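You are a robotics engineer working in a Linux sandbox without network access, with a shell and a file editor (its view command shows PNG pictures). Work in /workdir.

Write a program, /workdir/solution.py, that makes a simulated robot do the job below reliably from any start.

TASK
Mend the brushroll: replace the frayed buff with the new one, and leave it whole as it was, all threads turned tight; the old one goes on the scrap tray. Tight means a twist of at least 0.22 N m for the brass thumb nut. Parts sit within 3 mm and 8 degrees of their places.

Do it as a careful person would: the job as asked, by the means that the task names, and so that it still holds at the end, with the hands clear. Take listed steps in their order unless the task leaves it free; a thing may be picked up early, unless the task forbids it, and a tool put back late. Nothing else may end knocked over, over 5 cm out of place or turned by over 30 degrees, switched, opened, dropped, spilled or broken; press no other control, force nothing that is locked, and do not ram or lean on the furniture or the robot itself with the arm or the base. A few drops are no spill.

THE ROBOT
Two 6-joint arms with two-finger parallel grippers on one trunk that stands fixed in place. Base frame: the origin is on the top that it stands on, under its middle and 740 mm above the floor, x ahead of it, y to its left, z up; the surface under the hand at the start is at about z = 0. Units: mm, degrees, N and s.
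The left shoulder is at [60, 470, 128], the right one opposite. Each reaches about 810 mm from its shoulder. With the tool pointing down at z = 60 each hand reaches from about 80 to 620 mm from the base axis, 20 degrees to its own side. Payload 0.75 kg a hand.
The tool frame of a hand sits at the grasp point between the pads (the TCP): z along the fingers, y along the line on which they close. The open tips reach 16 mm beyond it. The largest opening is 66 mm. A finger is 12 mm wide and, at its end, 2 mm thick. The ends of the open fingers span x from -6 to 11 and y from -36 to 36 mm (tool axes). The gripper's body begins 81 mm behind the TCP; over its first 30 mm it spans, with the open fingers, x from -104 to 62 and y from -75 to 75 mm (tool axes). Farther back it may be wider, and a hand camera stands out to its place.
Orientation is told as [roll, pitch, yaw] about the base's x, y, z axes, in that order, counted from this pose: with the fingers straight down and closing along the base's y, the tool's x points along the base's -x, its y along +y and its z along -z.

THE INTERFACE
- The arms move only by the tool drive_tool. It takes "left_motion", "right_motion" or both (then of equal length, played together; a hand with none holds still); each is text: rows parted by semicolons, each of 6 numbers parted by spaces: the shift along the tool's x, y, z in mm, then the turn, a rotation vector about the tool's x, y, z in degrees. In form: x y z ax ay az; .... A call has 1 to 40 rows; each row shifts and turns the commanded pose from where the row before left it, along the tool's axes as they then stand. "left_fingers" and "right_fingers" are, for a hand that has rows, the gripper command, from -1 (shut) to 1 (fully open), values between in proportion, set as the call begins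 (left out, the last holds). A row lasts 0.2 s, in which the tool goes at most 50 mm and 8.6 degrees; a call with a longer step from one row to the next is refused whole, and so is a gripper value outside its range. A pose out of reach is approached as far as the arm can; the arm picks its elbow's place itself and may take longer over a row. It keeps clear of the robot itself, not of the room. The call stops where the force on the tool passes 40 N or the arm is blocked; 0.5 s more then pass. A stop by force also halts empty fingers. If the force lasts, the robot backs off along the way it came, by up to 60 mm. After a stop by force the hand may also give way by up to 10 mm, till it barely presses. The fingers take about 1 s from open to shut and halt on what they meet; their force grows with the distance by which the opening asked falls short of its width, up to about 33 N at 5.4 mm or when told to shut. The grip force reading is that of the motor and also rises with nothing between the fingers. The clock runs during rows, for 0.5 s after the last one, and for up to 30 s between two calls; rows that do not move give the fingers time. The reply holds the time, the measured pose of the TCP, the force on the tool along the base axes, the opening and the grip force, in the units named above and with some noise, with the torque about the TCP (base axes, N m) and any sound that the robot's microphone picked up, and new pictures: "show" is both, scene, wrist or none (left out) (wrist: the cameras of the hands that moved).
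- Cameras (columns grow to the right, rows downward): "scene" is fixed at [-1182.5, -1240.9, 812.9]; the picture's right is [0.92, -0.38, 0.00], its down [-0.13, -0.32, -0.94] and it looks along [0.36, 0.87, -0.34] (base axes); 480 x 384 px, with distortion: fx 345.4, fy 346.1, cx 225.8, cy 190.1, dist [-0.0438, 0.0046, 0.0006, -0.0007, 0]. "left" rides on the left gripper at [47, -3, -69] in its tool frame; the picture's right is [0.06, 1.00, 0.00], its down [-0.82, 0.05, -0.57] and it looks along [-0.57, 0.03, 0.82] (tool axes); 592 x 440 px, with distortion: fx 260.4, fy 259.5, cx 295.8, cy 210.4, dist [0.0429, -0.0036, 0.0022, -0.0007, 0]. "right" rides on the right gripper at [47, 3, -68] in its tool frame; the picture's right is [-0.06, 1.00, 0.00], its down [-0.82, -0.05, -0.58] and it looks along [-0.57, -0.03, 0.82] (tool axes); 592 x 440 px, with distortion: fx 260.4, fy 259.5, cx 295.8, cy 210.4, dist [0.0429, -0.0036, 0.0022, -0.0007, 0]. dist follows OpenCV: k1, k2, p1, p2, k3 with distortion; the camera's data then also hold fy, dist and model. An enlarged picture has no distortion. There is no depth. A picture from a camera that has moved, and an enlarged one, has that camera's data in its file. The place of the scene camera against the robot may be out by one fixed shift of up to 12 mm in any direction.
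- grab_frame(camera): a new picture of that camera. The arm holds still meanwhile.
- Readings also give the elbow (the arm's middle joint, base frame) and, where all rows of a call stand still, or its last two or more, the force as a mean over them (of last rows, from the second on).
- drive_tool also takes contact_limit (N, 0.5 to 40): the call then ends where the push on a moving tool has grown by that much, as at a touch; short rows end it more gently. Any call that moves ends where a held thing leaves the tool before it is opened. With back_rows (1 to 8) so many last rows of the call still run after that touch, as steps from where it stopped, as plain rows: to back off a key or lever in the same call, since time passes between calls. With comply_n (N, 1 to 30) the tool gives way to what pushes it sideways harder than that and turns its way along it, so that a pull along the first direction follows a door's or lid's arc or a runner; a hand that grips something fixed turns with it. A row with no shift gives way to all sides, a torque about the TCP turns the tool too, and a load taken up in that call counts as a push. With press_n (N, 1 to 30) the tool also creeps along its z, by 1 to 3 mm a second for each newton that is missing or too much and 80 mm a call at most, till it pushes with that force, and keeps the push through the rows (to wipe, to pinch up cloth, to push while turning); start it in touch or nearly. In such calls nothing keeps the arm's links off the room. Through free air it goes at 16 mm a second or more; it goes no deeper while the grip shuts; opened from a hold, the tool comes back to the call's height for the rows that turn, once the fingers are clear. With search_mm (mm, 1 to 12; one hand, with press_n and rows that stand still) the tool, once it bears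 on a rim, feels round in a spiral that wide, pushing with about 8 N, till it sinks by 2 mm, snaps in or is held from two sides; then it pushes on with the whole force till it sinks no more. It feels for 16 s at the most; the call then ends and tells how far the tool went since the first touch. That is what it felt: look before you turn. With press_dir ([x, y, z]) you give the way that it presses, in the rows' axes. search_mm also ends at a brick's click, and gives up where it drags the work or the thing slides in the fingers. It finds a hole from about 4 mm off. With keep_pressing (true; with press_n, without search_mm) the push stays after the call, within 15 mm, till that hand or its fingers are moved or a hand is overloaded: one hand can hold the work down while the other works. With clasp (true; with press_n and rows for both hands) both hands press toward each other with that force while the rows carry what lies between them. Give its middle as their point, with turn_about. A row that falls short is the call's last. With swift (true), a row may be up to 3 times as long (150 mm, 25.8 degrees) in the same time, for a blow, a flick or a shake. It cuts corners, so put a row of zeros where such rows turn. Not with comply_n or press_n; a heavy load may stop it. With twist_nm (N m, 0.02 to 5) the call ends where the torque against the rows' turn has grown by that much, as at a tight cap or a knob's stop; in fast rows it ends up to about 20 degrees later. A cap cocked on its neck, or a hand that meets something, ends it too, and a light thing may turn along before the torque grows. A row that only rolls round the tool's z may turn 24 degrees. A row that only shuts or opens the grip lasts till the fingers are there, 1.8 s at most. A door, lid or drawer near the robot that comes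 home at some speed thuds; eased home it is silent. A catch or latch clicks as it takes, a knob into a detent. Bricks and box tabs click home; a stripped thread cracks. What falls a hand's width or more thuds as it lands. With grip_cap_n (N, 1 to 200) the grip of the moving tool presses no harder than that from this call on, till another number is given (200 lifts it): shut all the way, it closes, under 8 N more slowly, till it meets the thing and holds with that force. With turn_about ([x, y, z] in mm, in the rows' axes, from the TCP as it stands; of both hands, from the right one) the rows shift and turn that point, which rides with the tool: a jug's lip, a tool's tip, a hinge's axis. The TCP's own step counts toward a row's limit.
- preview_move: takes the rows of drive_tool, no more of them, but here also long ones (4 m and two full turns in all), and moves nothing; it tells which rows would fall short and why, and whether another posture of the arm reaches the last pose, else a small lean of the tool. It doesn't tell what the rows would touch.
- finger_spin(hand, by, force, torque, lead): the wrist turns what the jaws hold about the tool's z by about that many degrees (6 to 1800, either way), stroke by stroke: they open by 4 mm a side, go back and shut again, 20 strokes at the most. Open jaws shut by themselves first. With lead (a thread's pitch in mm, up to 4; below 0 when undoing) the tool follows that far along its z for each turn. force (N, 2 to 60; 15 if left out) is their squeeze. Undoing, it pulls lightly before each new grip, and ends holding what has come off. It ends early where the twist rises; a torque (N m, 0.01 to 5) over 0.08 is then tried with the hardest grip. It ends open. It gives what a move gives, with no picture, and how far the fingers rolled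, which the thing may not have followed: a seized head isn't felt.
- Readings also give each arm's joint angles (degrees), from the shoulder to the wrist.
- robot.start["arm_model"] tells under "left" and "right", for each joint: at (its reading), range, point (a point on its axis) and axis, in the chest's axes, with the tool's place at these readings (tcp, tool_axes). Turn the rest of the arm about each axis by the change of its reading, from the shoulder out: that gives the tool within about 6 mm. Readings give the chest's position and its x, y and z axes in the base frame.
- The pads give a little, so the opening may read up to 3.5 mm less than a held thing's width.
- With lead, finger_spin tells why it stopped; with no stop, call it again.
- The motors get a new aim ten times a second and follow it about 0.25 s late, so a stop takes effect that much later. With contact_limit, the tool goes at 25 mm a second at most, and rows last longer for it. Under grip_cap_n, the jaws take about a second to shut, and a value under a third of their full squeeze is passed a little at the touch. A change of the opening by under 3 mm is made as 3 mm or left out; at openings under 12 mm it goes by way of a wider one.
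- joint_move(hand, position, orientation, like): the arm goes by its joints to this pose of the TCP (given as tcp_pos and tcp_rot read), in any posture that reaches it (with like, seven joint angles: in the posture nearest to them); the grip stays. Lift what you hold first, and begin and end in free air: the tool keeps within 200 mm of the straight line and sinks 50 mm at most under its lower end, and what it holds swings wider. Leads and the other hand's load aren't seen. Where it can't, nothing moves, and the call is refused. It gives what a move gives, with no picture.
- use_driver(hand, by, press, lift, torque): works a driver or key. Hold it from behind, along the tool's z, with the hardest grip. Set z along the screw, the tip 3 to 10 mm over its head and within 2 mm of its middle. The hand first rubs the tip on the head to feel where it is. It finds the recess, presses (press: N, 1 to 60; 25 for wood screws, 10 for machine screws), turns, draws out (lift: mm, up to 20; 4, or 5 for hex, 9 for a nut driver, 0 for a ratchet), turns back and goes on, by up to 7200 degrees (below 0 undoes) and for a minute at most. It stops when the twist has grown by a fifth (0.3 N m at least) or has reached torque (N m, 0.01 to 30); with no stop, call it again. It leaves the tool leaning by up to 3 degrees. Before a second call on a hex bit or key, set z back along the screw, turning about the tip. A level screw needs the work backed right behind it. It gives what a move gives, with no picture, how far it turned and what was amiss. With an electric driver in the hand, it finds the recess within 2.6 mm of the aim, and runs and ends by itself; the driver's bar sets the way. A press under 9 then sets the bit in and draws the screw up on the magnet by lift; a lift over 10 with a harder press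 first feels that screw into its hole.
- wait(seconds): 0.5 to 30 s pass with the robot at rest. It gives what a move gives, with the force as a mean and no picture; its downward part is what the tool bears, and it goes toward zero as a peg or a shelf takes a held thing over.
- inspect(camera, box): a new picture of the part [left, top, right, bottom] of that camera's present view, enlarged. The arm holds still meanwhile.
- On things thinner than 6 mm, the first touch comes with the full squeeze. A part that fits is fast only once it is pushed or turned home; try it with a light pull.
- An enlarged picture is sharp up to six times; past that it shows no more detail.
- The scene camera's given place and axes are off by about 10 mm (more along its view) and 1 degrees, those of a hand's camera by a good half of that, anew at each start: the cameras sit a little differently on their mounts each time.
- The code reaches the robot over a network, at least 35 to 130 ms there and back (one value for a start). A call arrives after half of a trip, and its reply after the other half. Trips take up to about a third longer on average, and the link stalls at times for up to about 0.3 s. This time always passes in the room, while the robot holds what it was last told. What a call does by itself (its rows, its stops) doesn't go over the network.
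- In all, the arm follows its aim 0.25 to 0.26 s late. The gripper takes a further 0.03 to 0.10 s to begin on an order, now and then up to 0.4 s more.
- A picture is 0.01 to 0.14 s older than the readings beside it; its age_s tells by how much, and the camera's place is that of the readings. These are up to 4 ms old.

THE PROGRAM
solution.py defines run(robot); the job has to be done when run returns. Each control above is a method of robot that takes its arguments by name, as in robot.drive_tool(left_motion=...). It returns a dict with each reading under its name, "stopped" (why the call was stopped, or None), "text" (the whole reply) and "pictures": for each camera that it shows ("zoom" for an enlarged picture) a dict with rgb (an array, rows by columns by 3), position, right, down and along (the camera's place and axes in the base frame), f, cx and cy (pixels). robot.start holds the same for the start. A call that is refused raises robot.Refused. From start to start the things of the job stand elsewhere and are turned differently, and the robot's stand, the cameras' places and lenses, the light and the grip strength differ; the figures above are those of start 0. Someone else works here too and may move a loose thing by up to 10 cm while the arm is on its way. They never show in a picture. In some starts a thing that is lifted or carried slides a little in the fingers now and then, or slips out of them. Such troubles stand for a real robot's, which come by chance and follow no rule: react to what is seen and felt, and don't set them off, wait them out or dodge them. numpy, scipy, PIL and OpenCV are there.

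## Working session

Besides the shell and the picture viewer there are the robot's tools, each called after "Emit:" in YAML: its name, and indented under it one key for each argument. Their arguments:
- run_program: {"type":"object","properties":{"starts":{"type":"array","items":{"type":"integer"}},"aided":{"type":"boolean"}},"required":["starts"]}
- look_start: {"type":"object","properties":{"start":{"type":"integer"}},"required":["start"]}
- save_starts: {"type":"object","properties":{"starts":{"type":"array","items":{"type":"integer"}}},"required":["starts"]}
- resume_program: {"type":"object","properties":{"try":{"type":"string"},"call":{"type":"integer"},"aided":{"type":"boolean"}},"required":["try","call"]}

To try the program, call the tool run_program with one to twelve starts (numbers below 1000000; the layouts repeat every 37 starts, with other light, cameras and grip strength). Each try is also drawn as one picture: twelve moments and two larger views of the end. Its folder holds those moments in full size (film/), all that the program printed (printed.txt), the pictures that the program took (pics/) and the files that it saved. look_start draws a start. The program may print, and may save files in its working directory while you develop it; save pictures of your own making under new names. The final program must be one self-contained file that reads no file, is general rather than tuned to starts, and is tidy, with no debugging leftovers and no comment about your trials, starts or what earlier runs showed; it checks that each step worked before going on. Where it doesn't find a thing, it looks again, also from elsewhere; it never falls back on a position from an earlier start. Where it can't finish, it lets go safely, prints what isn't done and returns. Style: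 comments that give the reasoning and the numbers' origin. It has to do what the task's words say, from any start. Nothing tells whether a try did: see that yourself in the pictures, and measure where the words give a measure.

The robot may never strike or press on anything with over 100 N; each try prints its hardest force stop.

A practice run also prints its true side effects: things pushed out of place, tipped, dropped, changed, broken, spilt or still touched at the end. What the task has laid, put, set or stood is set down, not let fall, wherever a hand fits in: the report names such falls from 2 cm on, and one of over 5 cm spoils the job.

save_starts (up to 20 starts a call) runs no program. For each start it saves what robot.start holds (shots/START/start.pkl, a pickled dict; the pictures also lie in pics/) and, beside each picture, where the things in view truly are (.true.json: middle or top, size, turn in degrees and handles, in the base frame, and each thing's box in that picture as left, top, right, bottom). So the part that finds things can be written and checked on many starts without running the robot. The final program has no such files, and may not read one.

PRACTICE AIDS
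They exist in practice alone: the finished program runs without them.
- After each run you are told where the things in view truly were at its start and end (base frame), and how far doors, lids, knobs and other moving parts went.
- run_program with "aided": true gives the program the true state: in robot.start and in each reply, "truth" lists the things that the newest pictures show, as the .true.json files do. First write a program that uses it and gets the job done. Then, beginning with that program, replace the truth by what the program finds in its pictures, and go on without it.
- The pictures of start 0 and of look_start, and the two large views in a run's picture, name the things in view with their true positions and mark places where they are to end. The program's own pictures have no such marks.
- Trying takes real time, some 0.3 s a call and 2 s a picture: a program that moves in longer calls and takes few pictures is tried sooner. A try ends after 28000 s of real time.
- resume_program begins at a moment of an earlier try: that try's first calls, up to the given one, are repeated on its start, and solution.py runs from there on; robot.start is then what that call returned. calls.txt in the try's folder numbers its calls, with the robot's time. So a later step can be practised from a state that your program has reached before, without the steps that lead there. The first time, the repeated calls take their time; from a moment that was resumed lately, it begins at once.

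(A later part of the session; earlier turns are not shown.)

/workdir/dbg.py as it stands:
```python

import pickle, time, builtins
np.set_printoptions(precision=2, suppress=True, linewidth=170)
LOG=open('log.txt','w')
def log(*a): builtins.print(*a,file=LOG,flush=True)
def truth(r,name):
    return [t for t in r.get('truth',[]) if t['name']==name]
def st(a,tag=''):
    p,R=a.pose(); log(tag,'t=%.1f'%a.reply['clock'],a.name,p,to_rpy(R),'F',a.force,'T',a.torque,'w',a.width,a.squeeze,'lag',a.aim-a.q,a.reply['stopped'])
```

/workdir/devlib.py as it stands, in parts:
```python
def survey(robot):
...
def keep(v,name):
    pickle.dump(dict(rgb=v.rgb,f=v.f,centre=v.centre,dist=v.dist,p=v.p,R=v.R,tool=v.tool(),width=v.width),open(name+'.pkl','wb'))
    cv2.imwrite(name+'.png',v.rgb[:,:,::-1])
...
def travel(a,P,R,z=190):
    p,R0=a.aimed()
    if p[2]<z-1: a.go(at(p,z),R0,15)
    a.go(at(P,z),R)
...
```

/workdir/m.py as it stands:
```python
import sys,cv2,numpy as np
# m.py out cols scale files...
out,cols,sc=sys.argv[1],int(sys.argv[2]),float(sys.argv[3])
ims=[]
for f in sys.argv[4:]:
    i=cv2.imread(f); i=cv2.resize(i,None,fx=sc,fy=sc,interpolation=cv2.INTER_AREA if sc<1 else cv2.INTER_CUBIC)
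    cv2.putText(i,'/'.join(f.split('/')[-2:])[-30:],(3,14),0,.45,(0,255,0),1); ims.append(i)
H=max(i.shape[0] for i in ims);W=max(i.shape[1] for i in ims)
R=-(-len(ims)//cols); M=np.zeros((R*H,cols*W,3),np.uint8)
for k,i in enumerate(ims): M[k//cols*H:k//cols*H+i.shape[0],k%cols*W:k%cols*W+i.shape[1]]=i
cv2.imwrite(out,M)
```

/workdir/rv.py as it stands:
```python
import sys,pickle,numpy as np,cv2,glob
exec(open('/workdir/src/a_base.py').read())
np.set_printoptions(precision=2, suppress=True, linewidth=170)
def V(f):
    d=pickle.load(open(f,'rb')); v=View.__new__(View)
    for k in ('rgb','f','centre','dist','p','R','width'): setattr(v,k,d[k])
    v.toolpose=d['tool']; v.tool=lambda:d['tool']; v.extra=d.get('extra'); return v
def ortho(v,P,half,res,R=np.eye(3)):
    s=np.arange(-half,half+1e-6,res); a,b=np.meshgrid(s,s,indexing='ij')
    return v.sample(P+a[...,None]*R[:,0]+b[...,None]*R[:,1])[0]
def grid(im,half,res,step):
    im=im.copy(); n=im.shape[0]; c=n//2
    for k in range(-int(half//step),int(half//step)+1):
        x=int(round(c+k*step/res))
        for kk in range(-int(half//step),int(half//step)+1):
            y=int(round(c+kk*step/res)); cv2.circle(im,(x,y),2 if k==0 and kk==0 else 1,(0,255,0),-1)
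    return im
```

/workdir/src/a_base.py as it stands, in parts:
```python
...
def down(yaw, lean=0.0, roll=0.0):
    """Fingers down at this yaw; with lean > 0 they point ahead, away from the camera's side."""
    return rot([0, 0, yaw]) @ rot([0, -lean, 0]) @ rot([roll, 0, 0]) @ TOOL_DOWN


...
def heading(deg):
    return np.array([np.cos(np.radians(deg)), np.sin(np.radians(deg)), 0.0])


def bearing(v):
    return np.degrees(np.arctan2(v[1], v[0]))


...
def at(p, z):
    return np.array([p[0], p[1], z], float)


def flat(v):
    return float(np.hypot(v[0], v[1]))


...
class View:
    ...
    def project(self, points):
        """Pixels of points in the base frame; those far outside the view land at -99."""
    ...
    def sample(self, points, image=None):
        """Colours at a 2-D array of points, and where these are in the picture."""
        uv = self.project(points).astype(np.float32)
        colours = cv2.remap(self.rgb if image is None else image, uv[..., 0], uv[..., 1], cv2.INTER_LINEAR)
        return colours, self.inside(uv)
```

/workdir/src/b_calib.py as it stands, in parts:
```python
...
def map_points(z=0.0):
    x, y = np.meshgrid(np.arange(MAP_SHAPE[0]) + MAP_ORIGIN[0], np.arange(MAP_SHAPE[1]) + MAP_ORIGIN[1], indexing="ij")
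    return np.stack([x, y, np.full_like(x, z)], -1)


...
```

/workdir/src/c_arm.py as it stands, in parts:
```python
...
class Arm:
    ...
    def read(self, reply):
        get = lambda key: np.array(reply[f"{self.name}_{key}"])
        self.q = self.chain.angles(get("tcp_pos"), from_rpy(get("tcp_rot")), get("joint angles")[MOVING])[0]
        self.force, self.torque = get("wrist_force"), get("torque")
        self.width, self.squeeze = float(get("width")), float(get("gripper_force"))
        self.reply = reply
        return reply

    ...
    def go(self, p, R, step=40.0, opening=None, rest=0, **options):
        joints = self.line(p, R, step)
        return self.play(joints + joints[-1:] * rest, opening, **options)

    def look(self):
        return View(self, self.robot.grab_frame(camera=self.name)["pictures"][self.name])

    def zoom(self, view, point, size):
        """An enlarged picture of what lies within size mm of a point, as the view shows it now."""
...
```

View /workdir/m1.png

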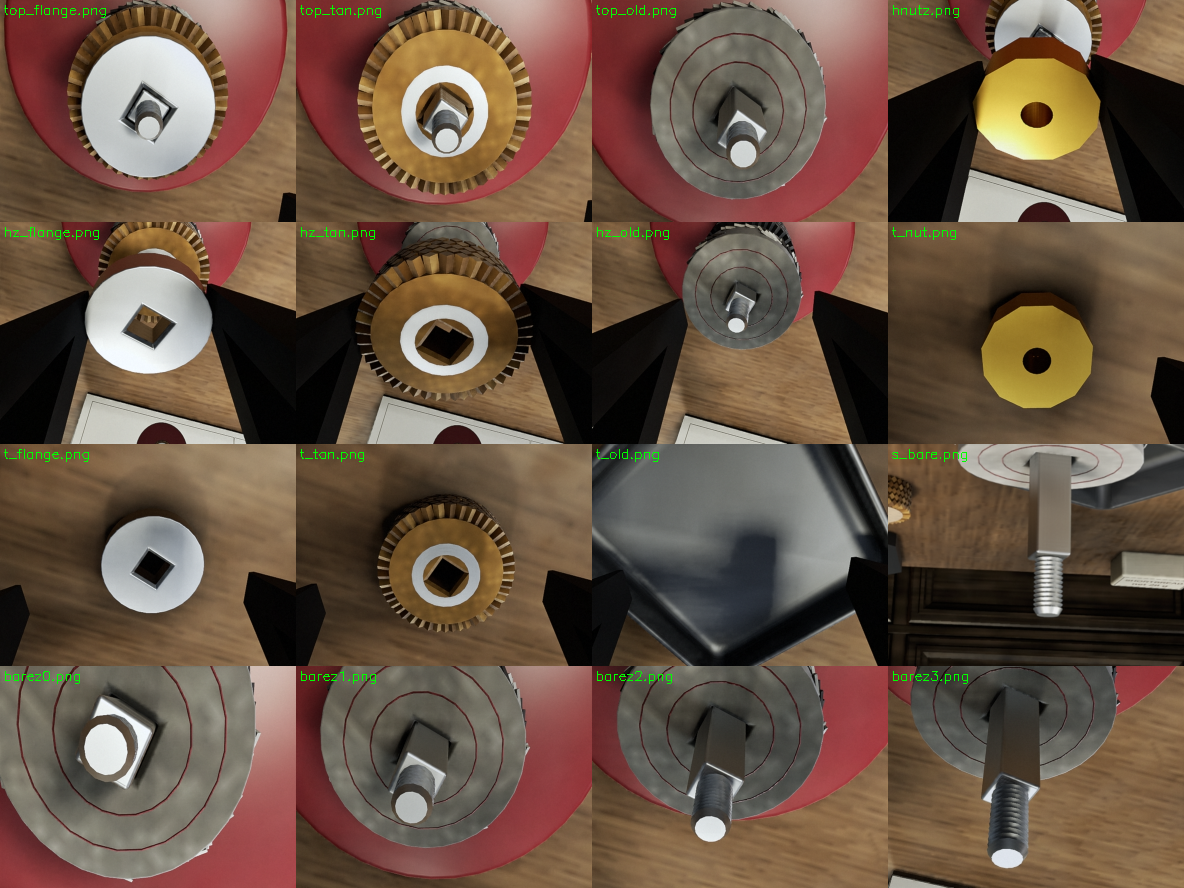

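```bash
cd /workdir && for d in runs/*; do echo $d $(ls $d | wc -l) $(ls $d/pics 2>/dev/null | wc -l) $(ls $d/*.pkl 2>/dev/null| wc -l); done; du -sh runs; df -h . | tail -1; cat runs/010_start1/log.txt | cut -c1-220 | tail -42
```

```text
runs/003_start12 1 1 0
runs/004_start1 4 0 0
runs/005_start1 6 0 2
runs/005_start38 6 0 2
runs/006_start3 5 0 0
runs/007_start1 6 0 1
runs/007_start2 6 0 1
runs/008_start1 13 0 4
runs/009_start1 13 0 4
runs/010_start1 63 0 29
runs/011_start11 9 0 2
runs/011_start14 9 0 2
runs/011_start22 7 0 1
runs/011_start26 7 0 1
runs/011_start29 9 0 2
runs/011_start30 9 0 2
runs/011_start31 9 0 2
runs/011_start32 7 0 1
runs/011_start35 9 0 2
runs/012_start0 21 92 7
runs/012_start22 21 92 7
runs/012_start30 21 92 7
238M	runs
/dev/vda        252G  1.7G   80G   3% /
(0.17049131860372713, [3384, 3276])
[-0.33 -0.4   0.33  3.08 -1.95  1.1  -9.23  0.89 12.19 -0.29  0.38 -0.07]
[-0.08 -0.07  0.53 -1.9   1.41 -1.46 -2.16  0.    4.67 -0.3  -0.87 -0.08]
nut [232.25 -10.   134.  ]
settled 7 [-1.   -0.02  0.4 ]
slide t=139.1 right [231.08 -12.42 165.12] [   0.47   -0.49 -138.7 ] F [-1.  -2.1 -2.1] T [ 0.03  0.   -0.02] w 32.3 22.8 lag [ 0.26 -0.62 -0.07  0.84 -0.31 -0.37] None
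   truth brushroll stand [234.0, -7.0, 65.0] -106.0 0 [0.0, 130.0]
   truth brass thumb nut [232.0, -9.0, 157.0] 84.0 1 [146.0, 167.0]
over t=145.9 right [ 134.37 -130.36   41.53] [-0.11 -0.81 20.01] F [ 0.5 -0.3  1.1] T [-0.05  0.05  0.02] w 32.3 22.4 lag [ 0.29  0.61  0.19  0.92 -0.47 -0.23] None
down t=147.3 right [ 134.94 -128.41   24.12] [-0.08 -0.85 20.1 ] F [0.  0.3 0.1] T [-0.04  0.01  0.03] w 32.3 22.6 lag [ 0.3   0.45  0.59  0.99 -0.66 -0.22] None
slide t=149.7 right [ 133.86 -135.     62.42] [-1.53 -0.14 19.77] F [ 0.3 -0.4 -1.6] T [0.06 0.02 0.04] w 66.0 0.0 lag [ 0.26 -0.69 -0.55  1.07  0.01 -0.52] None
settled 1 [0.13 0.5  0.66]
grip flange t=161.5 right [232.06  -9.82 119.58] [-0.13  0.01 19.97] F [-0.1  0.6  5.7] T [-0.06 -0.02 -0.04] w 40.8 12.4 lag [ 0.3  -0.05  0.76  0.8  -0.42 -0.58] None
lifted t=164.1 right [230.98 -11.66 155.73] [-1.33  0.62 19.91] F [-0.6 -1.1 -2.3] T [0.04 0.   0.05] w 40.8 12.5 lag [ 0.42 -1.14  0.08  0.38 -0.36  0.34] None
   truth brushroll stand [234.0, -7.0, 65.0] -106.0 0 [0.0, 130.0]
   truth brass thumb nut [138.0, -126.0, 10.0] -116.0 0 [0.0, 19.0]
over t=168.7 right [ 133.82 -217.85   39.5 ] [ 0.22 -0.86 20.44] F [-0.5  0.1  1.5] T [-0.03  0.04  0.05] w 40.8 12.3 lag [ 0.25  0.69  0.6   0.74 -0.6   0.21] None
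down t=170.1 right [ 133.43 -217.59   20.83] [ 0.37 -0.78 20.45] F [-0.4  1.4  1.6] T [-0.05  0.03  0.02] w 40.8 13.0 lag [ 0.27  0.69  0.45  0.58 -0.38  0.31] None
slide t=172.5 right [ 132.19 -224.12   62.97] [-0.72 -0.13 20.17] F [-0.3  0.5 -1.5] T [ 0.02  0.03 -0.02] w 66.0 0.1 lag [ 0.31 -0.09 -0.61  0.64  0.19  0.11] None
settled 2 [ 0.19 -0.11 -1.42]
grip tan t=186.6 right [230.95 -10.72 100.91] [-0.21  0.43 19.96] F [-0.9 -1.7  0. ] T [ 0.01 -0.01 -0.02] w 52.7 15.9 lag [ 0.34 -0.03  0.61  0.48 -0.59 -0.4 ] None
lifted t=190.0 right [230.1  -11.45 153.8 ] [-1.73  0.73 20.01] F [ 0.3  0.1 -2.8] T [0.04 0.01 0.06] w 52.7 15.7 lag [ 0.24 -1.47  0.25  0.56 -0.57  0.25] None
   truth brushroll stand [234.0, -7.0, 65.0] -106.0 0 [0.0, 130.0]
   truth brass thumb nut [138.0, -126.0, 10.0] -116.0 0 [0.0, 19.0]
over t=195.2 right [ 144.6  -318.59   38.71] [ 0.44 -0.74 20.33] F [1.4 0.1 0.6] T [-0.02 -0.02  0.03] w 52.7 16.2 lag [ 0.95  0.78  0.59  0.19 -0.53  1.16] None
down t=196.6 right [ 144.31 -317.83   20.97] [ 0.63 -0.66 20.16] F [0.4 1.4 2. ] T [-0.07  0.03 -0.04] w 52.7 15.8 lag [ 0.96  0.92  0.6  -0.06 -0.6   1.17] None
slide t=198.7 right [ 141.15 -324.02   64.23] [-0.46 -0.16 19.7 ] F [ 0.   0.1 -3.2] T [0.04 0.   0.05] w 66.0 0.2 lag [ 0.46  0.3  -0.59  0.53  0.1  -0.12] None
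settled 1 [-0.01  0.11  0.51]
grip old t=211.9 right [231.44 -10.4   84.26] [-0.29  0.44 19.95] F [ 0.1 -1.7  0.6] T [ 0.04 -0.01  0.  ] w 47.9 15.9 lag [ 0.46  0.02  0.88  0.35 -0.77 -0.32] None
lifted t=216.1 right [228.95 -16.23 137.63] [-3.88  2.68 19.8 ] F [ -1.2  -8.4 -15. ] T [0.02 0.05 0.06] w 47.9 12.2 lag [ 0.38 -2.99 -0.42  0.44 -1.28  0.26] None
   truth brushroll stand [235.0, -12.0, 65.0] -102.0 0 [0.0, 130.0]
   truth brass thumb nut [138.0, -126.0, 10.0] -116.0 0 [0.0, 19.0]
over t=220.0 right [ 279.42 -196.52   39.93] [ 1.1  -0.59 19.97] F [0.8 0.6 1.4] T [-0.05  0.05  0.01] w 0.0 3.1 lag [ 0.19  0.7   0.39 -0.8  -0.02  0.63] None
down t=221.4 right [ 279.33 -195.84   21.22] [ 1.26 -0.66 19.86] F [0.5 1.7 1.9] T [-0.06  0.01 -0.04] w 0.0 3.2 lag [ 0.16  0.67  0.27 -0.97  0.27  0.65] None
slide t=224.1 right [ 275.5  -201.85   59.63] [ 0.07  0.81 20.11] F [-0.3 -0.4 -2.6] T [ 0.03 -0.02  0.04] w 66.0 0.1 lag [ 0.15 -0.53 -0.72 -0.56  0.59  0.55] None
   truth brushroll stand [235.0, -12.0, 65.0] -102.0 0 [0.0, 130.0]
   truth tan bristle ring [151.0, -315.0, 9.0] -107.0 0 [0.0, 18.0]
   truth clamping flange [138.0, -215.0, 6.0] -106.0 0 [0.0, 12.0]
   truth brass thumb nut [138.0, -126.0, 10.0] -116.0 0 [0.0, 19.0]
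   truth frayed buff [235.0, -12.0, 76.0] -101.0 0 [67.0, 85.0]
```

```bash
cd /workdir && cat > e10.py <<'EOF'
def run(robot):
    arms,views=survey(robot)
    for k,v in enumerate(views): keep(v,'sv%02d'%k)
    T={}
    for c in ('left','right','scene'):
        for t in robot.grab_frame(camera=c)['truth']: T[t['name']]=t
    for t in robot.start['truth']: T[t['name']]=t
    for name,z,top,size in (('brushroll stand',185,134,30),('buff',170,18,45),('buff',80,18,40),('scrap tray',130,24,90)):
        if name not in T: continue
        P=np.array(T[name]['centre']); S=np.array(T['brushroll stand']['centre'])
        if z<150 and flat(P-S)<150: continue
        if P[1]>300: z=200
        a=min(arms,key=lambda a:flat(P-a.shoulder)); y=bearing(P-a.shoulder); R=down(y)
        travel(a,P+heading(y)*35,R,230); a.go(at(P,z)+heading(y)*35,R,rest=1)
        v=a.look(); n=name.split()[-1]+str(z); keep(v,'w_'+n); keep(a.zoom(v,at(P,top),size),'z_'+n)
        travel(a,np.array([250,a.side*320,0]),down(0),250)
EOF
cat src/a_base.py src/b_calib.py src/c_arm.py dbg.py devlib.py e10.py > solution.py
```

```text
(no output)
```

Emit:
run_program:
  starts: [41,44,47,48,49,50,51,58,62,66,67,72]
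  aided: true

```text
start 41: the program ran to its end; ended at 78 s after 53 calls; force stops 0; side effects: none; picture: runs/013_start41/film.png
truly, at the start (base frame, mm): brushroll stand middle [193.0, -90.0, 65.0], turned -89.0 degrees; black bristle ring middle [193.0, -90.0, 40.0], turned -89.0 degrees; black bristle ring middle [193.0, -90.0, 58.0], turned -89.0 degrees; buff middle [159.0, 35.0, 9.0], turned -81.0 degrees; tan bristle ring middle [193.0, -90.0, 94.0], turned -89.0 degrees; frayed buff middle [193.0, -90.0, 76.0], turned -89.0 degrees; scrap tray middle [367.0, -98.0, 12.0], turned -93.0 degrees; shortbread middle [371.0, -468.0, 10.0], turned -2.0 degrees; gift box leaflet middle [558.0, -302.0, 133.0], turned 93.0 degrees; brushroll leaflet middle [543.0, 200.0, 133.0], turned -83.0 degrees
truly, at the end (base frame, mm): brushroll stand middle [193.0, -90.0, 65.0], turned -89.0 degrees; black bristle ring middle [193.0, -90.0, 40.0], turned -89.0 degrees; black bristle ring middle [193.0, -90.0, 58.0], turned -89.0 degrees; buff middle [159.0, 35.0, 9.0], turned -81.0 degrees; tan bristle ring middle [193.0, -90.0, 94.0], turned -89.0 degrees; clamping flange middle [193.0, -90.0, 109.0], turned -89.0 degrees; brass thumb nut middle [193.0, -90.0, 124.0], turned -89.0 degrees; frayed buff middle [193.0, -90.0, 76.0], turned -89.0 degrees; scrap tray middle [367.0, -98.0, 12.0], turned -93.0 degrees; fir cut-out middle [259.0, 457.0, 59.0], turned -87.0 degrees; forest cut-out middle [346.0, 432.0, 58.0], turned -87.0 degrees; shortbread middle [371.0, -468.0, 10.0], turned -2.0 degrees; brushroll leaflet middle [543.0, 200.0, 133.0], turned -83.0 degrees; gift box leaflet middle [558.0, -302.0, 133.0], turned 93.0 degrees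; flameless candle middle [351.0, 603.0, 23.0], turned -87.0 degrees; slotted scene base middle [220.0, 625.0, 15.0], turned -87.0 degrees
truly, parts that move: green gift box right front ear turns from 90 (shut) to 0 (open) degrees: -0 at the start, -0 to -0 on the way, -0 at the end

start 44: the program ran to its end; ended at 75 s after 53 calls; force stops 0; side effects: none; picture: runs/013_start44/film.png
truly, at the start (base frame, mm): brushroll stand middle [298.0, -68.0, 65.0], turned -46.0 degrees; black bristle ring middle [298.0, -68.0, 40.0], turned -46.0 degrees; black bristle ring middle [298.0, -68.0, 58.0], turned -46.0 degrees; buff middle [360.0, 33.0, 9.0], turned -75.0 degrees; tan bristle ring middle [298.0, -68.0, 94.0], turned -46.0 degrees; clamping flange middle [298.0, -68.0, 109.0], turned -46.0 degrees; brass thumb nut middle [298.0, -68.0, 124.0], turned -46.0 degrees; frayed buff middle [298.0, -68.0, 76.0], turned -46.0 degrees; scrap tray middle [76.0, -182.0, 12.0], turned 148.0 degrees; gift box leaflet middle [535.0, -435.0, 133.0], turned 85.0 degrees; fir cut-out middle [354.0, 360.0, 59.0], turned -95.0 degrees; flameless candle middle [467.0, 490.0, 23.0], turned -95.0 degrees; slotted scene base middle [340.0, 532.0, 15.0], turned -95.0 degrees; forest cut-out middle [436.0, 322.0, 58.0], turned -95.0 degrees; forest scene leaflet middle [623.0, 506.0, 133.0], turned -95.0 degrees; moose cut-out middle [265.0, 316.0, 41.0], turned -95.0 degrees
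truly, at the end (base frame, mm): brushroll stand middle [298.0, -68.0, 65.0], turned -46.0 degrees; black bristle ring middle [298.0, -68.0, 40.0], turned -46.0 degrees; black bristle ring middle [298.0, -68.0, 58.0], turned -46.0 degrees; buff middle [360.0, 33.0, 9.0], turned -75.0 degrees; tan bristle ring middle [298.0, -68.0, 94.0], turned -46.0 degrees; clamping flange middle [298.0, -68.0, 109.0], turned -46.0 degrees; brass thumb nut middle [298.0, -68.0, 124.0], turned -46.0 degrees; frayed buff middle [298.0, -68.0, 76.0], turned -46.0 degrees; scrap tray middle [76.0, -182.0, 12.0], turned 148.0 degrees; moose cut-out middle [265.0, 316.0, 41.0], turned -95.0 degrees; fir cut-out middle [354.0, 360.0, 59.0], turned -95.0 degrees; forest cut-out middle [436.0, 322.0, 58.0], turned -95.0 degrees; slotted scene base middle [340.0, 532.0, 15.0], turned -95.0 degrees; shortbread middle [325.0, -571.0, 10.0], turned -10.0 degrees; gift box leaflet middle [535.0, -435.0, 133.0], turned 85.0 degrees; brushroll leaflet middle [539.0, 49.0, 133.0], turned -97.0 degrees
truly, parts that move: green gift box right front ear turns from 90 (shut) to 0 (open) degrees: -0 at the start, -0 to -0 on the way, -0 at the end

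start 47: the program ran to its end; ended at 74 s after 53 calls; force stops 0; side effects: none; picture: runs/013_start47/film.png
truly, at the start (base frame, mm): brushroll stand middle [213.0, 170.0, 65.0], turned -162.0 degrees; black bristle ring middle [213.0, 170.0, 40.0], turned -162.0 degrees; black bristle ring middle [213.0, 170.0, 58.0], turned -162.0 degrees; buff middle [350.0, 143.0, 9.0], turned -110.0 degrees; tan bristle ring middle [213.0, 170.0, 94.0], turned -162.0 degrees; frayed buff middle [213.0, 170.0, 76.0], turned -162.0 degrees; scrap tray middle [202.0, -94.0, 12.0], turned 54.0 degrees; fir cut-out middle [340.0, 455.0, 59.0], turned -96.0 degrees; moose cut-out middle [250.0, 412.0, 41.0], turned -96.0 degrees; forest cut-out middle [421.0, 415.0, 58.0], turned -96.0 degrees; shortbread middle [294.0, -476.0, 10.0], turned -11.0 degrees; slotted scene base middle [330.0, 627.0, 15.0], turned -96.0 degrees; flameless candle middle [455.0, 582.0, 23.0], turned -96.0 degrees; gift box leaflet middle [506.0, -344.0, 133.0], turned 84.0 degrees; forest scene leaflet middle [612.0, 595.0, 133.0], turned -96.0 degrees; brushroll leaflet middle [523.0, 107.0, 133.0], turned -97.0 degrees
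truly, at the end (base frame, mm): brushroll stand middle [213.0, 170.0, 65.0], turned -162.0 degrees; black bristle ring middle [213.0, 170.0, 40.0], turned -162.0 degrees; black bristle ring middle [213.0, 170.0, 58.0], turned -162.0 degrees; buff middle [350.0, 143.0, 9.0], turned -110.0 degrees; tan bristle ring middle [213.0, 170.0, 94.0], turned -162.0 degrees; frayed buff middle [213.0, 170.0, 76.0], turned -162.0 degrees; scrap tray middle [202.0, -94.0, 12.0], turned 54.0 degrees; moose cut-out middle [250.0, 412.0, 41.0], turned -96.0 degrees; fir cut-out middle [340.0, 455.0, 59.0], turned -96.0 degrees; forest cut-out middle [421.0, 415.0, 58.0], turned -96.0 degrees; shortbread middle [294.0, -476.0, 10.0], turned -11.0 degrees; gift box leaflet middle [506.0, -344.0, 133.0], turned 84.0 degrees; brushroll leaflet middle [523.0, 107.0, 133.0], turned -97.0 degrees; slotted scene base middle [330.0, 627.0, 15.0], turned -96.0 degrees
truly, parts that move: green gift box right front ear turns from 90 (shut) to 0 (open) degrees: -0 at the start, -0 to -0 on the way, -0 at the end

start 48: the program ran to its end; ended at 71 s after 53 calls; force stops 0; side effects: none; picture: runs/013_start48/film.png
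truly, at the start (base frame, mm): brushroll stand middle [249.0, 141.0, 66.0], turned -102.0 degrees; black bristle ring middle [248.0, 141.0, 42.0], turned -102.0 degrees; black bristle ring middle [249.0, 141.0, 60.0], turned -102.0 degrees; tan bristle ring middle [249.0, 141.0, 96.0], turned -102.0 degrees; clamping flange middle [250.0, 141.0, 111.0], turned -102.0 degrees; brass thumb nut middle [250.0, 140.0, 126.0], turned -102.0 degrees; frayed buff middle [249.0, 141.0, 78.0], turned -102.0 degrees; scrap tray middle [188.0, -167.0, 12.0], turned 176.0 degrees; shortbread middle [306.0, -488.0, 10.0], turned -11.0 degrees; moose cut-out middle [251.0, 400.0, 41.0], turned -96.0 degrees; fir cut-out middle [340.0, 444.0, 59.0], turned -96.0 degrees; forest cut-out middle [422.0, 405.0, 58.0], turned -96.0 degrees; gift box leaflet middle [517.0, -353.0, 133.0], turned 84.0 degrees; brushroll leaflet middle [533.0, 101.0, 133.0], turned -91.0 degrees; slotted scene base middle [327.0, 616.0, 15.0], turned -96.0 degrees
truly, at the end (base frame, mm): brushroll stand middle [249.0, 141.0, 66.0], turned -102.0 degrees; black bristle ring middle [248.0, 141.0, 42.0], turned -102.0 degrees; black bristle ring middle [249.0, 141.0, 60.0], turned -102.0 degrees; buff middle [213.0, 175.0, 11.0], turned -97.0 degrees; tan bristle ring middle [249.0, 141.0, 96.0], turned -102.0 degrees; clamping flange middle [250.0, 141.0, 111.0], turned -102.0 degrees; brass thumb nut middle [250.0, 140.0, 126.0], turned -102.0 degrees; frayed buff middle [249.0, 141.0, 78.0], turned -102.0 degrees; scrap tray middle [188.0, -167.0, 12.0], turned 176.0 degrees; moose cut-out middle [251.0, 400.0, 41.0], turned -96.0 degrees; fir cut-out middle [340.0, 444.0, 59.0], turned -96.0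 degrees; forest cut-out middle [422.0, 405.0, 58.0], turned -96.0 degrees; shortbread middle [306.0, -488.0, 10.0], turned -11.0 degrees; gift box leaflet middle [517.0, -353.0, 133.0], turned 84.0 degrees; slotted scene base middle [327.0, 616.0, 15.0], turned -96.0 degrees; brushroll leaflet middle [533.0, 101.0, 133.0], turned -91.0 degrees

start 49: the program ran to its end; ended at 82 s after 59 calls; force stops 0; side effects: none; picture: runs/013_start49/film.png
truly, at the start (base frame, mm): brushroll stand middle [220.0, 49.0, 65.0], turned -108.0 degrees; black bristle ring middle [220.0, 49.0, 40.0], turned -108.0 degrees; black bristle ring middle [220.0, 49.0, 58.0], turned -108.0 degrees; buff middle [152.0, 276.0, 27.0], turned 176.0 degrees; tan bristle ring middle [220.0, 49.0, 94.0], turned -108.0 degrees; clamping flange middle [220.0, 49.0, 109.0], turned -108.0 degrees; brass thumb nut middle [220.0, 49.0, 124.0], turned -108.0 degrees; frayed buff middle [220.0, 49.0, 76.0], turned -108.0 degrees; scrap tray middle [222.0, -227.0, 12.0], turned 130.0 degrees; brushroll leaflet middle [516.0, 67.0, 133.0], turned -84.0 degrees; forest cut-out middle [384.0, 360.0, 58.0], turned -89.0 degrees; fir cut-out middle [299.0, 389.0, 59.0], turned -89.0 degrees; gift box leaflet middle [561.0, -384.0, 133.0], turned 91.0 degrees; green gift box right front ear middle [692.0, -153.0, 2.0], turned to -0.0 degrees (shut 90.0, open 0.0)
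truly, at the end (base frame, mm): brushroll stand middle [220.0, 49.0, 65.0], turned -108.0 degrees; black bristle ring middle [220.0, 49.0, 40.0], turned -108.0 degrees; black bristle ring middle [220.0, 49.0, 58.0], turned -108.0 degrees; buff middle [152.0, 276.0, 27.0], turned 176.0 degrees; tan bristle ring middle [220.0, 49.0, 94.0], turned -108.0 degrees; clamping flange middle [220.0, 49.0, 109.0], turned -108.0 degrees; brass thumb nut middle [220.0, 49.0, 124.0], turned -108.0 degrees; frayed buff middle [220.0, 49.0, 76.0], turned -108.0 degrees; scrap tray middle [222.0, -227.0, 12.0], turned 130.0 degrees; moose cut-out middle [215.0, 335.0, 41.0], turned -89.0 degrees; fir cut-out middle [299.0, 389.0, 59.0], turned -89.0 degrees; forest cut-out middle [384.0, 360.0, 58.0], turned -89.0 degrees; slotted scene base middle [267.0, 558.0, 15.0], turned -89.0 degrees; shortbread middle [366.0, -541.0, 10.0], turned -4.0 degrees; gift box leaflet middle [561.0, -384.0, 133.0], turned 91.0 degrees; brushroll leaflet middle [516.0, 67.0, 133.0], turned -84.0 degrees
truly, parts that move: green gift box right front ear turns from 90 (shut) to 0 (open) degrees: -0 at the start, -0 to -0 on the way, -0 at the end

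start 50: the program ran to its end; ended at 86 s after 59 calls; force stops 0; side effects: none; picture: runs/013_start50/film.png
truly, at the start (base frame, mm): brushroll stand middle [184.0, -39.0, 65.0], turned -87.0 degrees; black bristle ring middle [184.0, -39.0, 40.0], turned -87.0 degrees; black bristle ring middle [184.0, -39.0, 58.0], turned -87.0 degrees; buff middle [192.0, 118.0, 9.0], turned -41.0 degrees; tan bristle ring middle [184.0, -39.0, 94.0], turned -87.0 degrees; clamping flange middle [184.0, -39.0, 109.0], turned -87.0 degrees; brass thumb nut middle [184.0, -39.0, 124.0], turned -87.0 degrees; frayed buff middle [184.0, -39.0, 76.0], turned -87.0 degrees; scrap tray middle [356.0, 113.0, 12.0], turned 0.0 degrees; brushroll leaflet middle [563.0, 123.0, 133.0], turned -89.0 degrees; gift box leaflet middle [568.0, -322.0, 133.0], turned 91.0 degrees; shortbread middle [374.0, -479.0, 10.0], turned -4.0 degrees; moose cut-out middle [222.0, 397.0, 41.0], turned -89.0 degrees; forest cut-out middle [392.0, 421.0, 58.0], turned -89.0 degrees; fir cut-out middle [306.0, 450.0, 59.0], turned -89.0 degrees
truly, at the end (base frame, mm): brushroll stand middle [184.0, -39.0, 65.0], turned -87.0 degrees; black bristle ring middle [184.0, -39.0, 40.0], turned -87.0 degrees; black bristle ring middle [184.0, -39.0, 58.0], turned -87.0 degrees; buff middle [192.0, 118.0, 9.0], turned -41.0 degrees; tan bristle ring middle [184.0, -39.0, 94.0], turned -87.0 degrees; clamping flange middle [184.0, -39.0, 109.0], turned -87.0 degrees; brass thumb nut middle [184.0, -39.0, 124.0], turned -87.0 degrees; frayed buff middle [184.0, -39.0, 76.0], turned -87.0 degrees; scrap tray middle [356.0, 113.0, 12.0], turned 0.0 degrees; fir cut-out middle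 [306.0, 450.0, 59.0], turned -89.0 degrees; forest cut-out middle [392.0, 421.0, 58.0], turned -89.0 degrees; shortbread middle [374.0, -479.0, 10.0], turned -4.0 degrees; gift box leaflet middle [568.0, -322.0, 133.0], turned 91.0 degrees; slotted scene base middle [275.0, 620.0, 15.0], turned -89.0 degrees; brushroll leaflet middle [563.0, 123.0, 133.0], turned -89.0 degrees

start 51: the program ran to its end; ended at 76 s after 59 calls; force stops 0; side effects: none; picture: runs/013_start51/film.png
truly, at the start (base frame, mm): brushroll stand middle [199.0, -19.0, 65.0], turned -115.0 degrees; black bristle ring middle [199.0, -19.0, 40.0], turned -115.0 degrees; black bristle ring middle [199.0, -19.0, 58.0], turned -115.0 degrees; buff middle [330.0, 357.0, 43.0], turned 93.0 degrees; tan bristle ring middle [199.0, -19.0, 94.0], turned -115.0 degrees; clamping flange middle [199.0, -19.0, 109.0], turned -115.0 degrees; brass thumb nut middle [199.0, -19.0, 124.0], turned -115.0 degrees; frayed buff middle [199.0, -19.0, 76.0], turned -115.0 degrees; scrap tray middle [345.0, -274.0, 12.0], turned 43.0 degrees; gift box leaflet middle [547.0, -412.0, 133.0], turned 88.0 degrees; brushroll leaflet middle [526.0, 30.0, 133.0], turned -88.0 degrees; shortbread middle [345.0, -561.0, 10.0], turned -7.0 degrees; moose cut-out middle [232.0, 321.0, 41.0], turned -92.0 degrees; forest cut-out middle [396.0, 340.0, 58.0], turned -92.0 degrees; fir cut-out middle [312.0, 371.0, 59.0], turned -92.0 degrees
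truly, at the end (base frame, mm): brushroll stand middle [199.0, -19.0, 65.0], turned -115.0 degrees; black bristle ring middle [199.0, -19.0, 58.0], turned -115.0 degrees; buff middle [330.0, 357.0, 43.0], turned 93.0 degrees; tan bristle ring middle [199.0, -19.0, 94.0], turned -115.0 degrees; scrap tray middle [345.0, -274.0, 12.0], turned 43.0 degrees; moose cut-out middle [232.0, 321.0, 41.0], turned -92.0 degrees; fir cut-out middle [312.0, 371.0, 59.0], turned -92.0 degrees; forest cut-out middle [396.0, 340.0, 58.0], turned -92.0 degrees; slotted scene base middle [294.0, 542.0, 15.0], turned -92.0 degrees; flameless candle middle [423.0, 507.0, 23.0], turned -92.0 degrees; shortbread middle [345.0, -561.0, 10.0], turned -7.0 degrees; gift box leaflet middle [547.0, -412.0, 133.0], turned 88.0 degrees; forest scene leaflet middle [578.0, 532.0, 133.0], turned -92.0 degrees; brushroll leaflet middle [526.0, 30.0, 133.0], turned -88.0 degrees
truly, parts that move: green gift box right front ear turns from 90 (shut) to 0 (open) degrees: -0 at the start, -0 to -0 on the way, -0 at the end

start 58: the program ran to its end; ended at 71 s after 53 calls; force stops 0; side effects: none; picture: runs/013_start58/film.png
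truly, at the start (base frame, mm): brushroll stand middle [285.0, -109.0, 65.0], turned -54.0 degrees; black bristle ring middle [285.0, -109.0, 40.0], turned -54.0 degrees; black bristle ring middle [285.0, -109.0, 58.0], turned -54.0 degrees; buff middle [311.0, 24.0, 9.0], turned -74.0 degrees; tan bristle ring middle [285.0, -109.0, 94.0], turned -54.0 degrees; clamping flange middle [285.0, -109.0, 109.0], turned -54.0 degrees; brass thumb nut middle [285.0, -109.0, 124.0], turned -54.0 degrees; frayed buff middle [285.0, -109.0, 76.0], turned -54.0 degrees; scrap tray middle [276.0, -346.0, 12.0], turned -131.0 degrees; fir cut-out middle [332.0, 376.0, 59.0], turned -93.0 degrees; slotted scene base middle [312.0, 548.0, 15.0], turned -93.0 degrees; moose cut-out middle [244.0, 329.0, 41.0], turned -93.0 degrees; forest cut-out middle [415.0, 342.0, 58.0], turned -93.0 degrees; flameless candle middle [440.0, 510.0, 23.0], turned -93.0 degrees; forest scene leaflet middle [595.0, 531.0, 133.0], turned -93.0 degrees; gift box leaflet middle [540.0, -412.0, 133.0], turned 87.0 degrees
truly, at the end (base frame, mm): brushroll stand middle [285.0, -109.0, 65.0], turned -54.0 degrees; black bristle ring middle [285.0, -109.0, 40.0], turned -54.0 degrees; black bristle ring middle [285.0, -109.0, 58.0], turned -54.0 degrees; buff middle [311.0, 24.0, 9.0], turned -74.0 degrees; tan bristle ring middle [285.0, -109.0, 94.0], turned -54.0 degrees; clamping flange middle [285.0, -109.0, 109.0], turned -54.0 degrees; brass thumb nut middle [285.0, -109.0, 124.0], turned -54.0 degrees; frayed buff middle [285.0, -109.0, 76.0], turned -54.0 degrees; scrap tray middle [276.0, -346.0, 12.0], turned -131.0 degrees; fir cut-out middle [332.0, 376.0, 59.0], turned -93.0 degrees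; forest cut-out middle [415.0, 342.0, 58.0], turned -93.0 degrees; slotted scene base middle [312.0, 548.0, 15.0], turned -93.0 degrees; shortbread middle [335.0, -555.0, 10.0], turned -8.0 degrees; gift box leaflet middle [540.0, -412.0, 133.0], turned 87.0 degrees; forest scene leaflet middle [595.0, 531.0, 133.0], turned -93.0 degrees; brushroll leaflet middle [576.0, 84.0, 133.0], turned -92.0 degrees
truly, parts that move: green gift box right front ear turns from 90 (shut) to 0 (open) degrees: -0 at the start, -0 to -0 on the way, -0 at the end; green gift box right side turns from 90 (shut) to 0 (open) degrees: 0 at the start, 0 to 0 on the way, 0 at the end

start 62: the program ran to its end; ended at 75 s after 53 calls; force stops 0; side effects: none; picture: runs/013_start62/film.png
truly, at the start (base frame, mm): brushroll stand middle [188.0, -37.0, 65.0], turned -99.0 degrees; black bristle ring middle [188.0, -37.0, 40.0], turned -99.0 degrees; black bristle ring middle [188.0, -37.0, 58.0], turned -99.0 degrees; buff middle [226.0, 80.0, 9.0], turned -58.0 degrees; tan bristle ring middle [188.0, -37.0, 94.0], turned -99.0 degrees; brass thumb nut middle [188.0, -37.0, 124.0], turned -99.0 degrees; frayed buff middle [188.0, -37.0, 76.0], turned -99.0 degrees; scrap tray middle [86.0, -196.0, 12.0], turned -40.0 degrees; gift box leaflet middle [510.0, -441.0, 133.0], turned 85.0 degrees; flameless candle middle [440.0, 484.0, 23.0], turned -95.0 degrees; fir cut-out middle [328.0, 354.0, 59.0], turned -95.0 degrees; slotted scene base middle [313.0, 526.0, 15.0], turned -95.0 degrees; forest scene leaflet middle [596.0, 500.0, 133.0], turned -95.0 degrees; forest cut-out middle [410.0, 316.0, 58.0], turned -95.0 degrees; moose cut-out middle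 [238.0, 309.0, 41.0], turned -95.0 degrees; shortbread middle [300.0, -578.0, 10.0], turned -10.0 degrees
truly, at the end (base frame, mm): brushroll stand middle [188.0, -37.0, 65.0], turned -99.0 degrees; black bristle ring middle [188.0, -37.0, 40.0], turned -99.0 degrees; black bristle ring middle [188.0, -37.0, 58.0], turned -99.0 degrees; buff middle [226.0, 80.0, 9.0], turned -58.0 degrees; tan bristle ring middle [188.0, -37.0, 94.0], turned -99.0 degrees; clamping flange middle [188.0, -37.0, 109.0], turned -99.0 degrees; brass thumb nut middle [188.0, -37.0, 124.0], turned -99.0 degrees; frayed buff middle [188.0, -37.0, 76.0], turned -99.0 degrees; scrap tray middle [86.0, -196.0, 12.0], turned -40.0 degrees; moose cut-out middle [238.0, 309.0, 41.0], turned -95.0 degrees; fir cut-out middle [328.0, 354.0, 59.0], turned -95.0 degrees; forest cut-out middle [410.0, 316.0, 58.0], turned -95.0 degrees; slotted scene base middle [313.0, 526.0, 15.0], turned -95.0 degrees; gift box leaflet middle [510.0, -441.0, 133.0], turned 85.0 degrees; shortbread middle [300.0, -578.0, 10.0], turned -10.0 degrees; forest scene leaflet middle [596.0, 500.0, 133.0], turned -95.0 degrees

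start 66: the program ran to its end; ended at 83 s after 59 calls; force stops 0; side effects: none; picture: runs/013_start66/film.png
truly, at the start (base frame, mm): brushroll stand middle [270.0, -20.0, 65.0], turned -157.0 degrees; black bristle ring middle [270.0, -20.0, 40.0], turned -157.0 degrees; black bristle ring middle [270.0, -20.0, 58.0], turned -157.0 degrees; buff middle [343.0, 752.0, 27.0], turned -11.0 degrees; tan bristle ring middle [270.0, -20.0, 94.0], turned -157.0 degrees; clamping flange middle [270.0, -20.0, 109.0], turned -157.0 degrees; brass thumb nut middle [270.0, -20.0, 124.0], turned -157.0 degrees; frayed buff middle [270.0, -20.0, 76.0], turned -157.0 degrees; scrap tray middle [229.0, -213.0, 12.0], turned -107.0 degrees; gift box leaflet middle [530.0, -314.0, 133.0], turned 88.0 degrees; brushroll leaflet middle [527.0, 181.0, 133.0], turned -90.0 degrees; shortbread middle [329.0, -463.0, 10.0], turned -7.0 degrees; moose cut-out middle [213.0, 419.0, 41.0], turned -92.0 degrees
truly, at the end (base frame, mm): brushroll stand middle [270.0, -20.0, 65.0], turned -157.0 degrees; black bristle ring middle [270.0, -20.0, 40.0], turned -157.0 degrees; black bristle ring middle [270.0, -20.0, 58.0], turned -157.0 degrees; buff middle [343.0, 752.0, 27.0], turned -11.0 degrees; scrap tray middle [229.0, -213.0, 12.0], turned -107.0 degrees; moose cut-out middle [213.0, 419.0, 41.0], turned -92.0 degrees; fir cut-out middle [300.0, 469.0, 59.0], turned -92.0 degrees; forest cut-out middle [384.0, 436.0, 58.0], turned -92.0 degrees; shortbread middle [329.0, -463.0, 10.0], turned -7.0 degrees; gift box leaflet middle [530.0, -314.0, 133.0], turned 88.0 degrees; brushroll leaflet middle [527.0, 181.0, 133.0], turned -90.0 degrees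; slotted scene base middle [275.0, 639.0, 15.0], turned -92.0 degrees; flameless candle middle [404.0, 605.0, 23.0], turned -92.0 degrees
truly, parts that move: green gift box right front ear turns from 90 (shut) to 0 (open) degrees: -0 at the start, -0 to -0 on the way, -0 at the end

start 67: the program ran to its end; ended at 74 s after 53 calls; force stops 0; side effects: none; picture: runs/013_start67/film.png
truly, at the start (base frame, mm): brushroll stand middle [225.0, 92.0, 67.0], turned -63.0 degrees; black bristle ring middle [226.0, 91.0, 43.0], turned -63.0 degrees; black bristle ring middle [226.0, 92.0, 61.0], turned -63.0 degrees; buff middle [236.0, 54.0, 12.0], turned -90.0 degrees; tan bristle ring middle [225.0, 93.0, 96.0], turned -63.0 degrees; clamping flange middle [225.0, 94.0, 111.0], turned -63.0 degrees; brass thumb nut middle [225.0, 94.0, 127.0], turned -63.0 degrees; frayed buff middle [225.0, 92.0, 79.0], turned -63.0 degrees; scrap tray middle [142.0, -122.0, 12.0], turned -20.0 degrees; brushroll leaflet middle [513.0, 48.0, 133.0], turned -91.0 degrees; moose cut-out middle [213.0, 311.0, 41.0], turned -90.0 degrees; fir cut-out middle [298.0, 363.0, 59.0], turned -90.0 degrees; forest cut-out middle [383.0, 333.0, 58.0], turned -90.0 degrees; flameless candle middle [398.0, 503.0, 23.0], turned -90.0 degrees; slotted scene base middle [268.0, 533.0, 15.0], turned -90.0 degrees; gift box leaflet middle [552.0, -412.0, 133.0], turned 90.0 degrees
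truly, at the end (base frame, mm): brushroll stand middle [225.0, 92.0, 67.0], turned -63.0 degrees; black bristle ring middle [226.0, 91.0, 43.0], turned -63.0 degrees; black bristle ring middle [226.0, 92.0, 61.0], turned -63.0 degrees; buff middle [236.0, 54.0, 12.0], turned -90.0 degrees; tan bristle ring middle [225.0, 93.0, 96.0], turned -63.0 degrees; clamping flange middle [225.0, 94.0, 111.0], turned -63.0 degrees; brass thumb nut middle [225.0, 94.0, 127.0], turned -63.0 degrees; frayed buff middle [225.0, 92.0, 79.0], turned -63.0 degrees; scrap tray middle [142.0, -122.0, 12.0], turned -20.0 degrees; moose cut-out middle [213.0, 311.0, 41.0], turned -90.0 degrees; forest cut-out middle [383.0, 333.0, 58.0], turned -90.0 degrees; slotted scene base middle [268.0, 533.0, 15.0], turned -90.0 degrees; shortbread middle [355.0, -567.0, 10.0], turned -5.0 degrees; gift box leaflet middle [552.0, -412.0, 133.0], turned 90.0 degrees; forest scene leaflet middle [552.0, 533.0, 133.0], turned -90.0 degrees; brushroll leaflet middle [513.0, 48.0, 133.0], turned -91.0 degrees

start 72: the program ran to its end; ended at 72 s after 53 calls; force stops 0; side effects: none; picture: runs/013_start72/film.png
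truly, at the start (base frame, mm): brushroll stand middle [188.0, -56.0, 74.0], turned -82.0 degrees; buff middle [228.0, 22.0, 10.0], turned -30.0 degrees; tan bristle ring middle [186.0, -60.0, 103.0], turned -82.0 degrees; frayed buff middle [187.0, -57.0, 85.0], turned -82.0 degrees; scrap tray middle [392.0, -379.0, 12.0], turned 121.0 degrees; forest scene leaflet middle [545.0, 531.0, 133.0], turned -86.0 degrees; flameless candle middle [394.0, 490.0, 23.0], turned -86.0 degrees; forest cut-out middle [392.0, 319.0, 58.0], turned -86.0 degrees; slotted scene base middle [262.0, 511.0, 15.0], turned -86.0 degrees; gift box leaflet middle [614.0, -412.0, 133.0], turned 94.0 degrees; shortbread middle [429.0, -580.0, 10.0], turned -1.0 degrees; moose cut-out middle [224.0, 285.0, 41.0], turned -86.0 degrees
truly, at the end (base frame, mm): brushroll stand middle [188.0, -56.0, 74.0], turned -82.0 degrees; black bristle ring middle [189.0, -53.0, 50.0], turned -82.0 degrees; black bristle ring middle [188.0, -55.0, 67.0], turned -82.0 degrees; buff middle [228.0, 22.0, 10.0], turned -30.0 degrees; tan bristle ring middle [186.0, -60.0, 103.0], turned -82.0 degrees; clamping flange middle [185.0, -62.0, 118.0], turned -82.0 degrees; brass thumb nut middle [184.0, -64.0, 133.0], turned -82.0 degrees; frayed buff middle [187.0, -57.0, 85.0], turned -82.0 degrees; scrap tray middle [392.0, -379.0, 12.0], turned 121.0 degrees; moose cut-out middle [224.0, 285.0, 41.0], turned -86.0 degrees; forest cut-out middle [392.0, 319.0, 58.0], turned -86.0 degrees; slotted scene base middle [262.0, 511.0, 15.0], turned -86.0 degrees; flameless candle middle [394.0, 490.0, 23.0], turned -86.0 degrees; shortbread middle [429.0, -580.0, 10.0], turned -1.0 degrees; forest scene leaflet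 middle [545.0, 531.0, 133.0], turned -86.0 degrees; gift box leaflet middle [614.0, -412.0, 133.0], turned 94.0 degrees
truly, parts that move: green gift box right front ear turns from 90 (shut) to 0 (open) degrees: -0 at the start, -0 to -0 on the way, -0 at the end
```

```bash
cd /workdir && rm -rf runs/012_*/pics runs/013_*/pics && cat > t1.py <<'EOF'
from rv import *
exec(open('src/b_calib.py').read())
out=[]
for s in [41,44,47,48,49,50,51,58,62,66,67,72]:
    vs=[V(f) for f in sorted(glob.glob(f'runs/013_start{s}/sv*.pkl'))]
    P=map_points(18.)[::2,::2]
    st=[]
    for v in vs:
        c,ok=v.sample(P); uv=v.project(P)
        loc=(P-v.p)@v.toolpose[1]
        ok&=(uv[...,1]<150)
        c=c.astype(np.float32); c[~ok]=np.nan; st.append(c)
    import warnings; warnings.simplefilter('ignore')
    m=np.nan_to_num(np.nanmedian(np.array(st),0)).astype(np.uint8)[::-1,::-1]
    cv2.imwrite(f'/tmp/top{s}.png',m[:,:,::-1]); print(s,open(f'runs/013_start{s}/log.txt').readline().strip())
EOF
python t1.py; python m.py m1.png 3 1 $(for s in 41 44 47 48 49 50 51 58 62 66 67 72; do echo /tmp/top$s.png; done)
```

```text
41 (0.13197310365133977, [5186, 4911])
44 (0.1514345689764018, [4218, 3792])
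47 (0.13792043192959338, [3398, 4554])
48 (0.1323572567826252, [4613, 5436])
49 (0.16208043476709824, [4772, 5360])
50 (0.28477646225973213, [3900, 3497])
51 (0.15379229241054362, [5480, 5279])
58 (0.20513963666489232, [3774, 2713])
62 (0.1327385318739744, [5414, 5598])
66 (0.24546743213012182, [3873, 2826])
67 (0.1879196090275827, [3557, 4488])
72 (0.22329136508298406, [3688, 3924])
```

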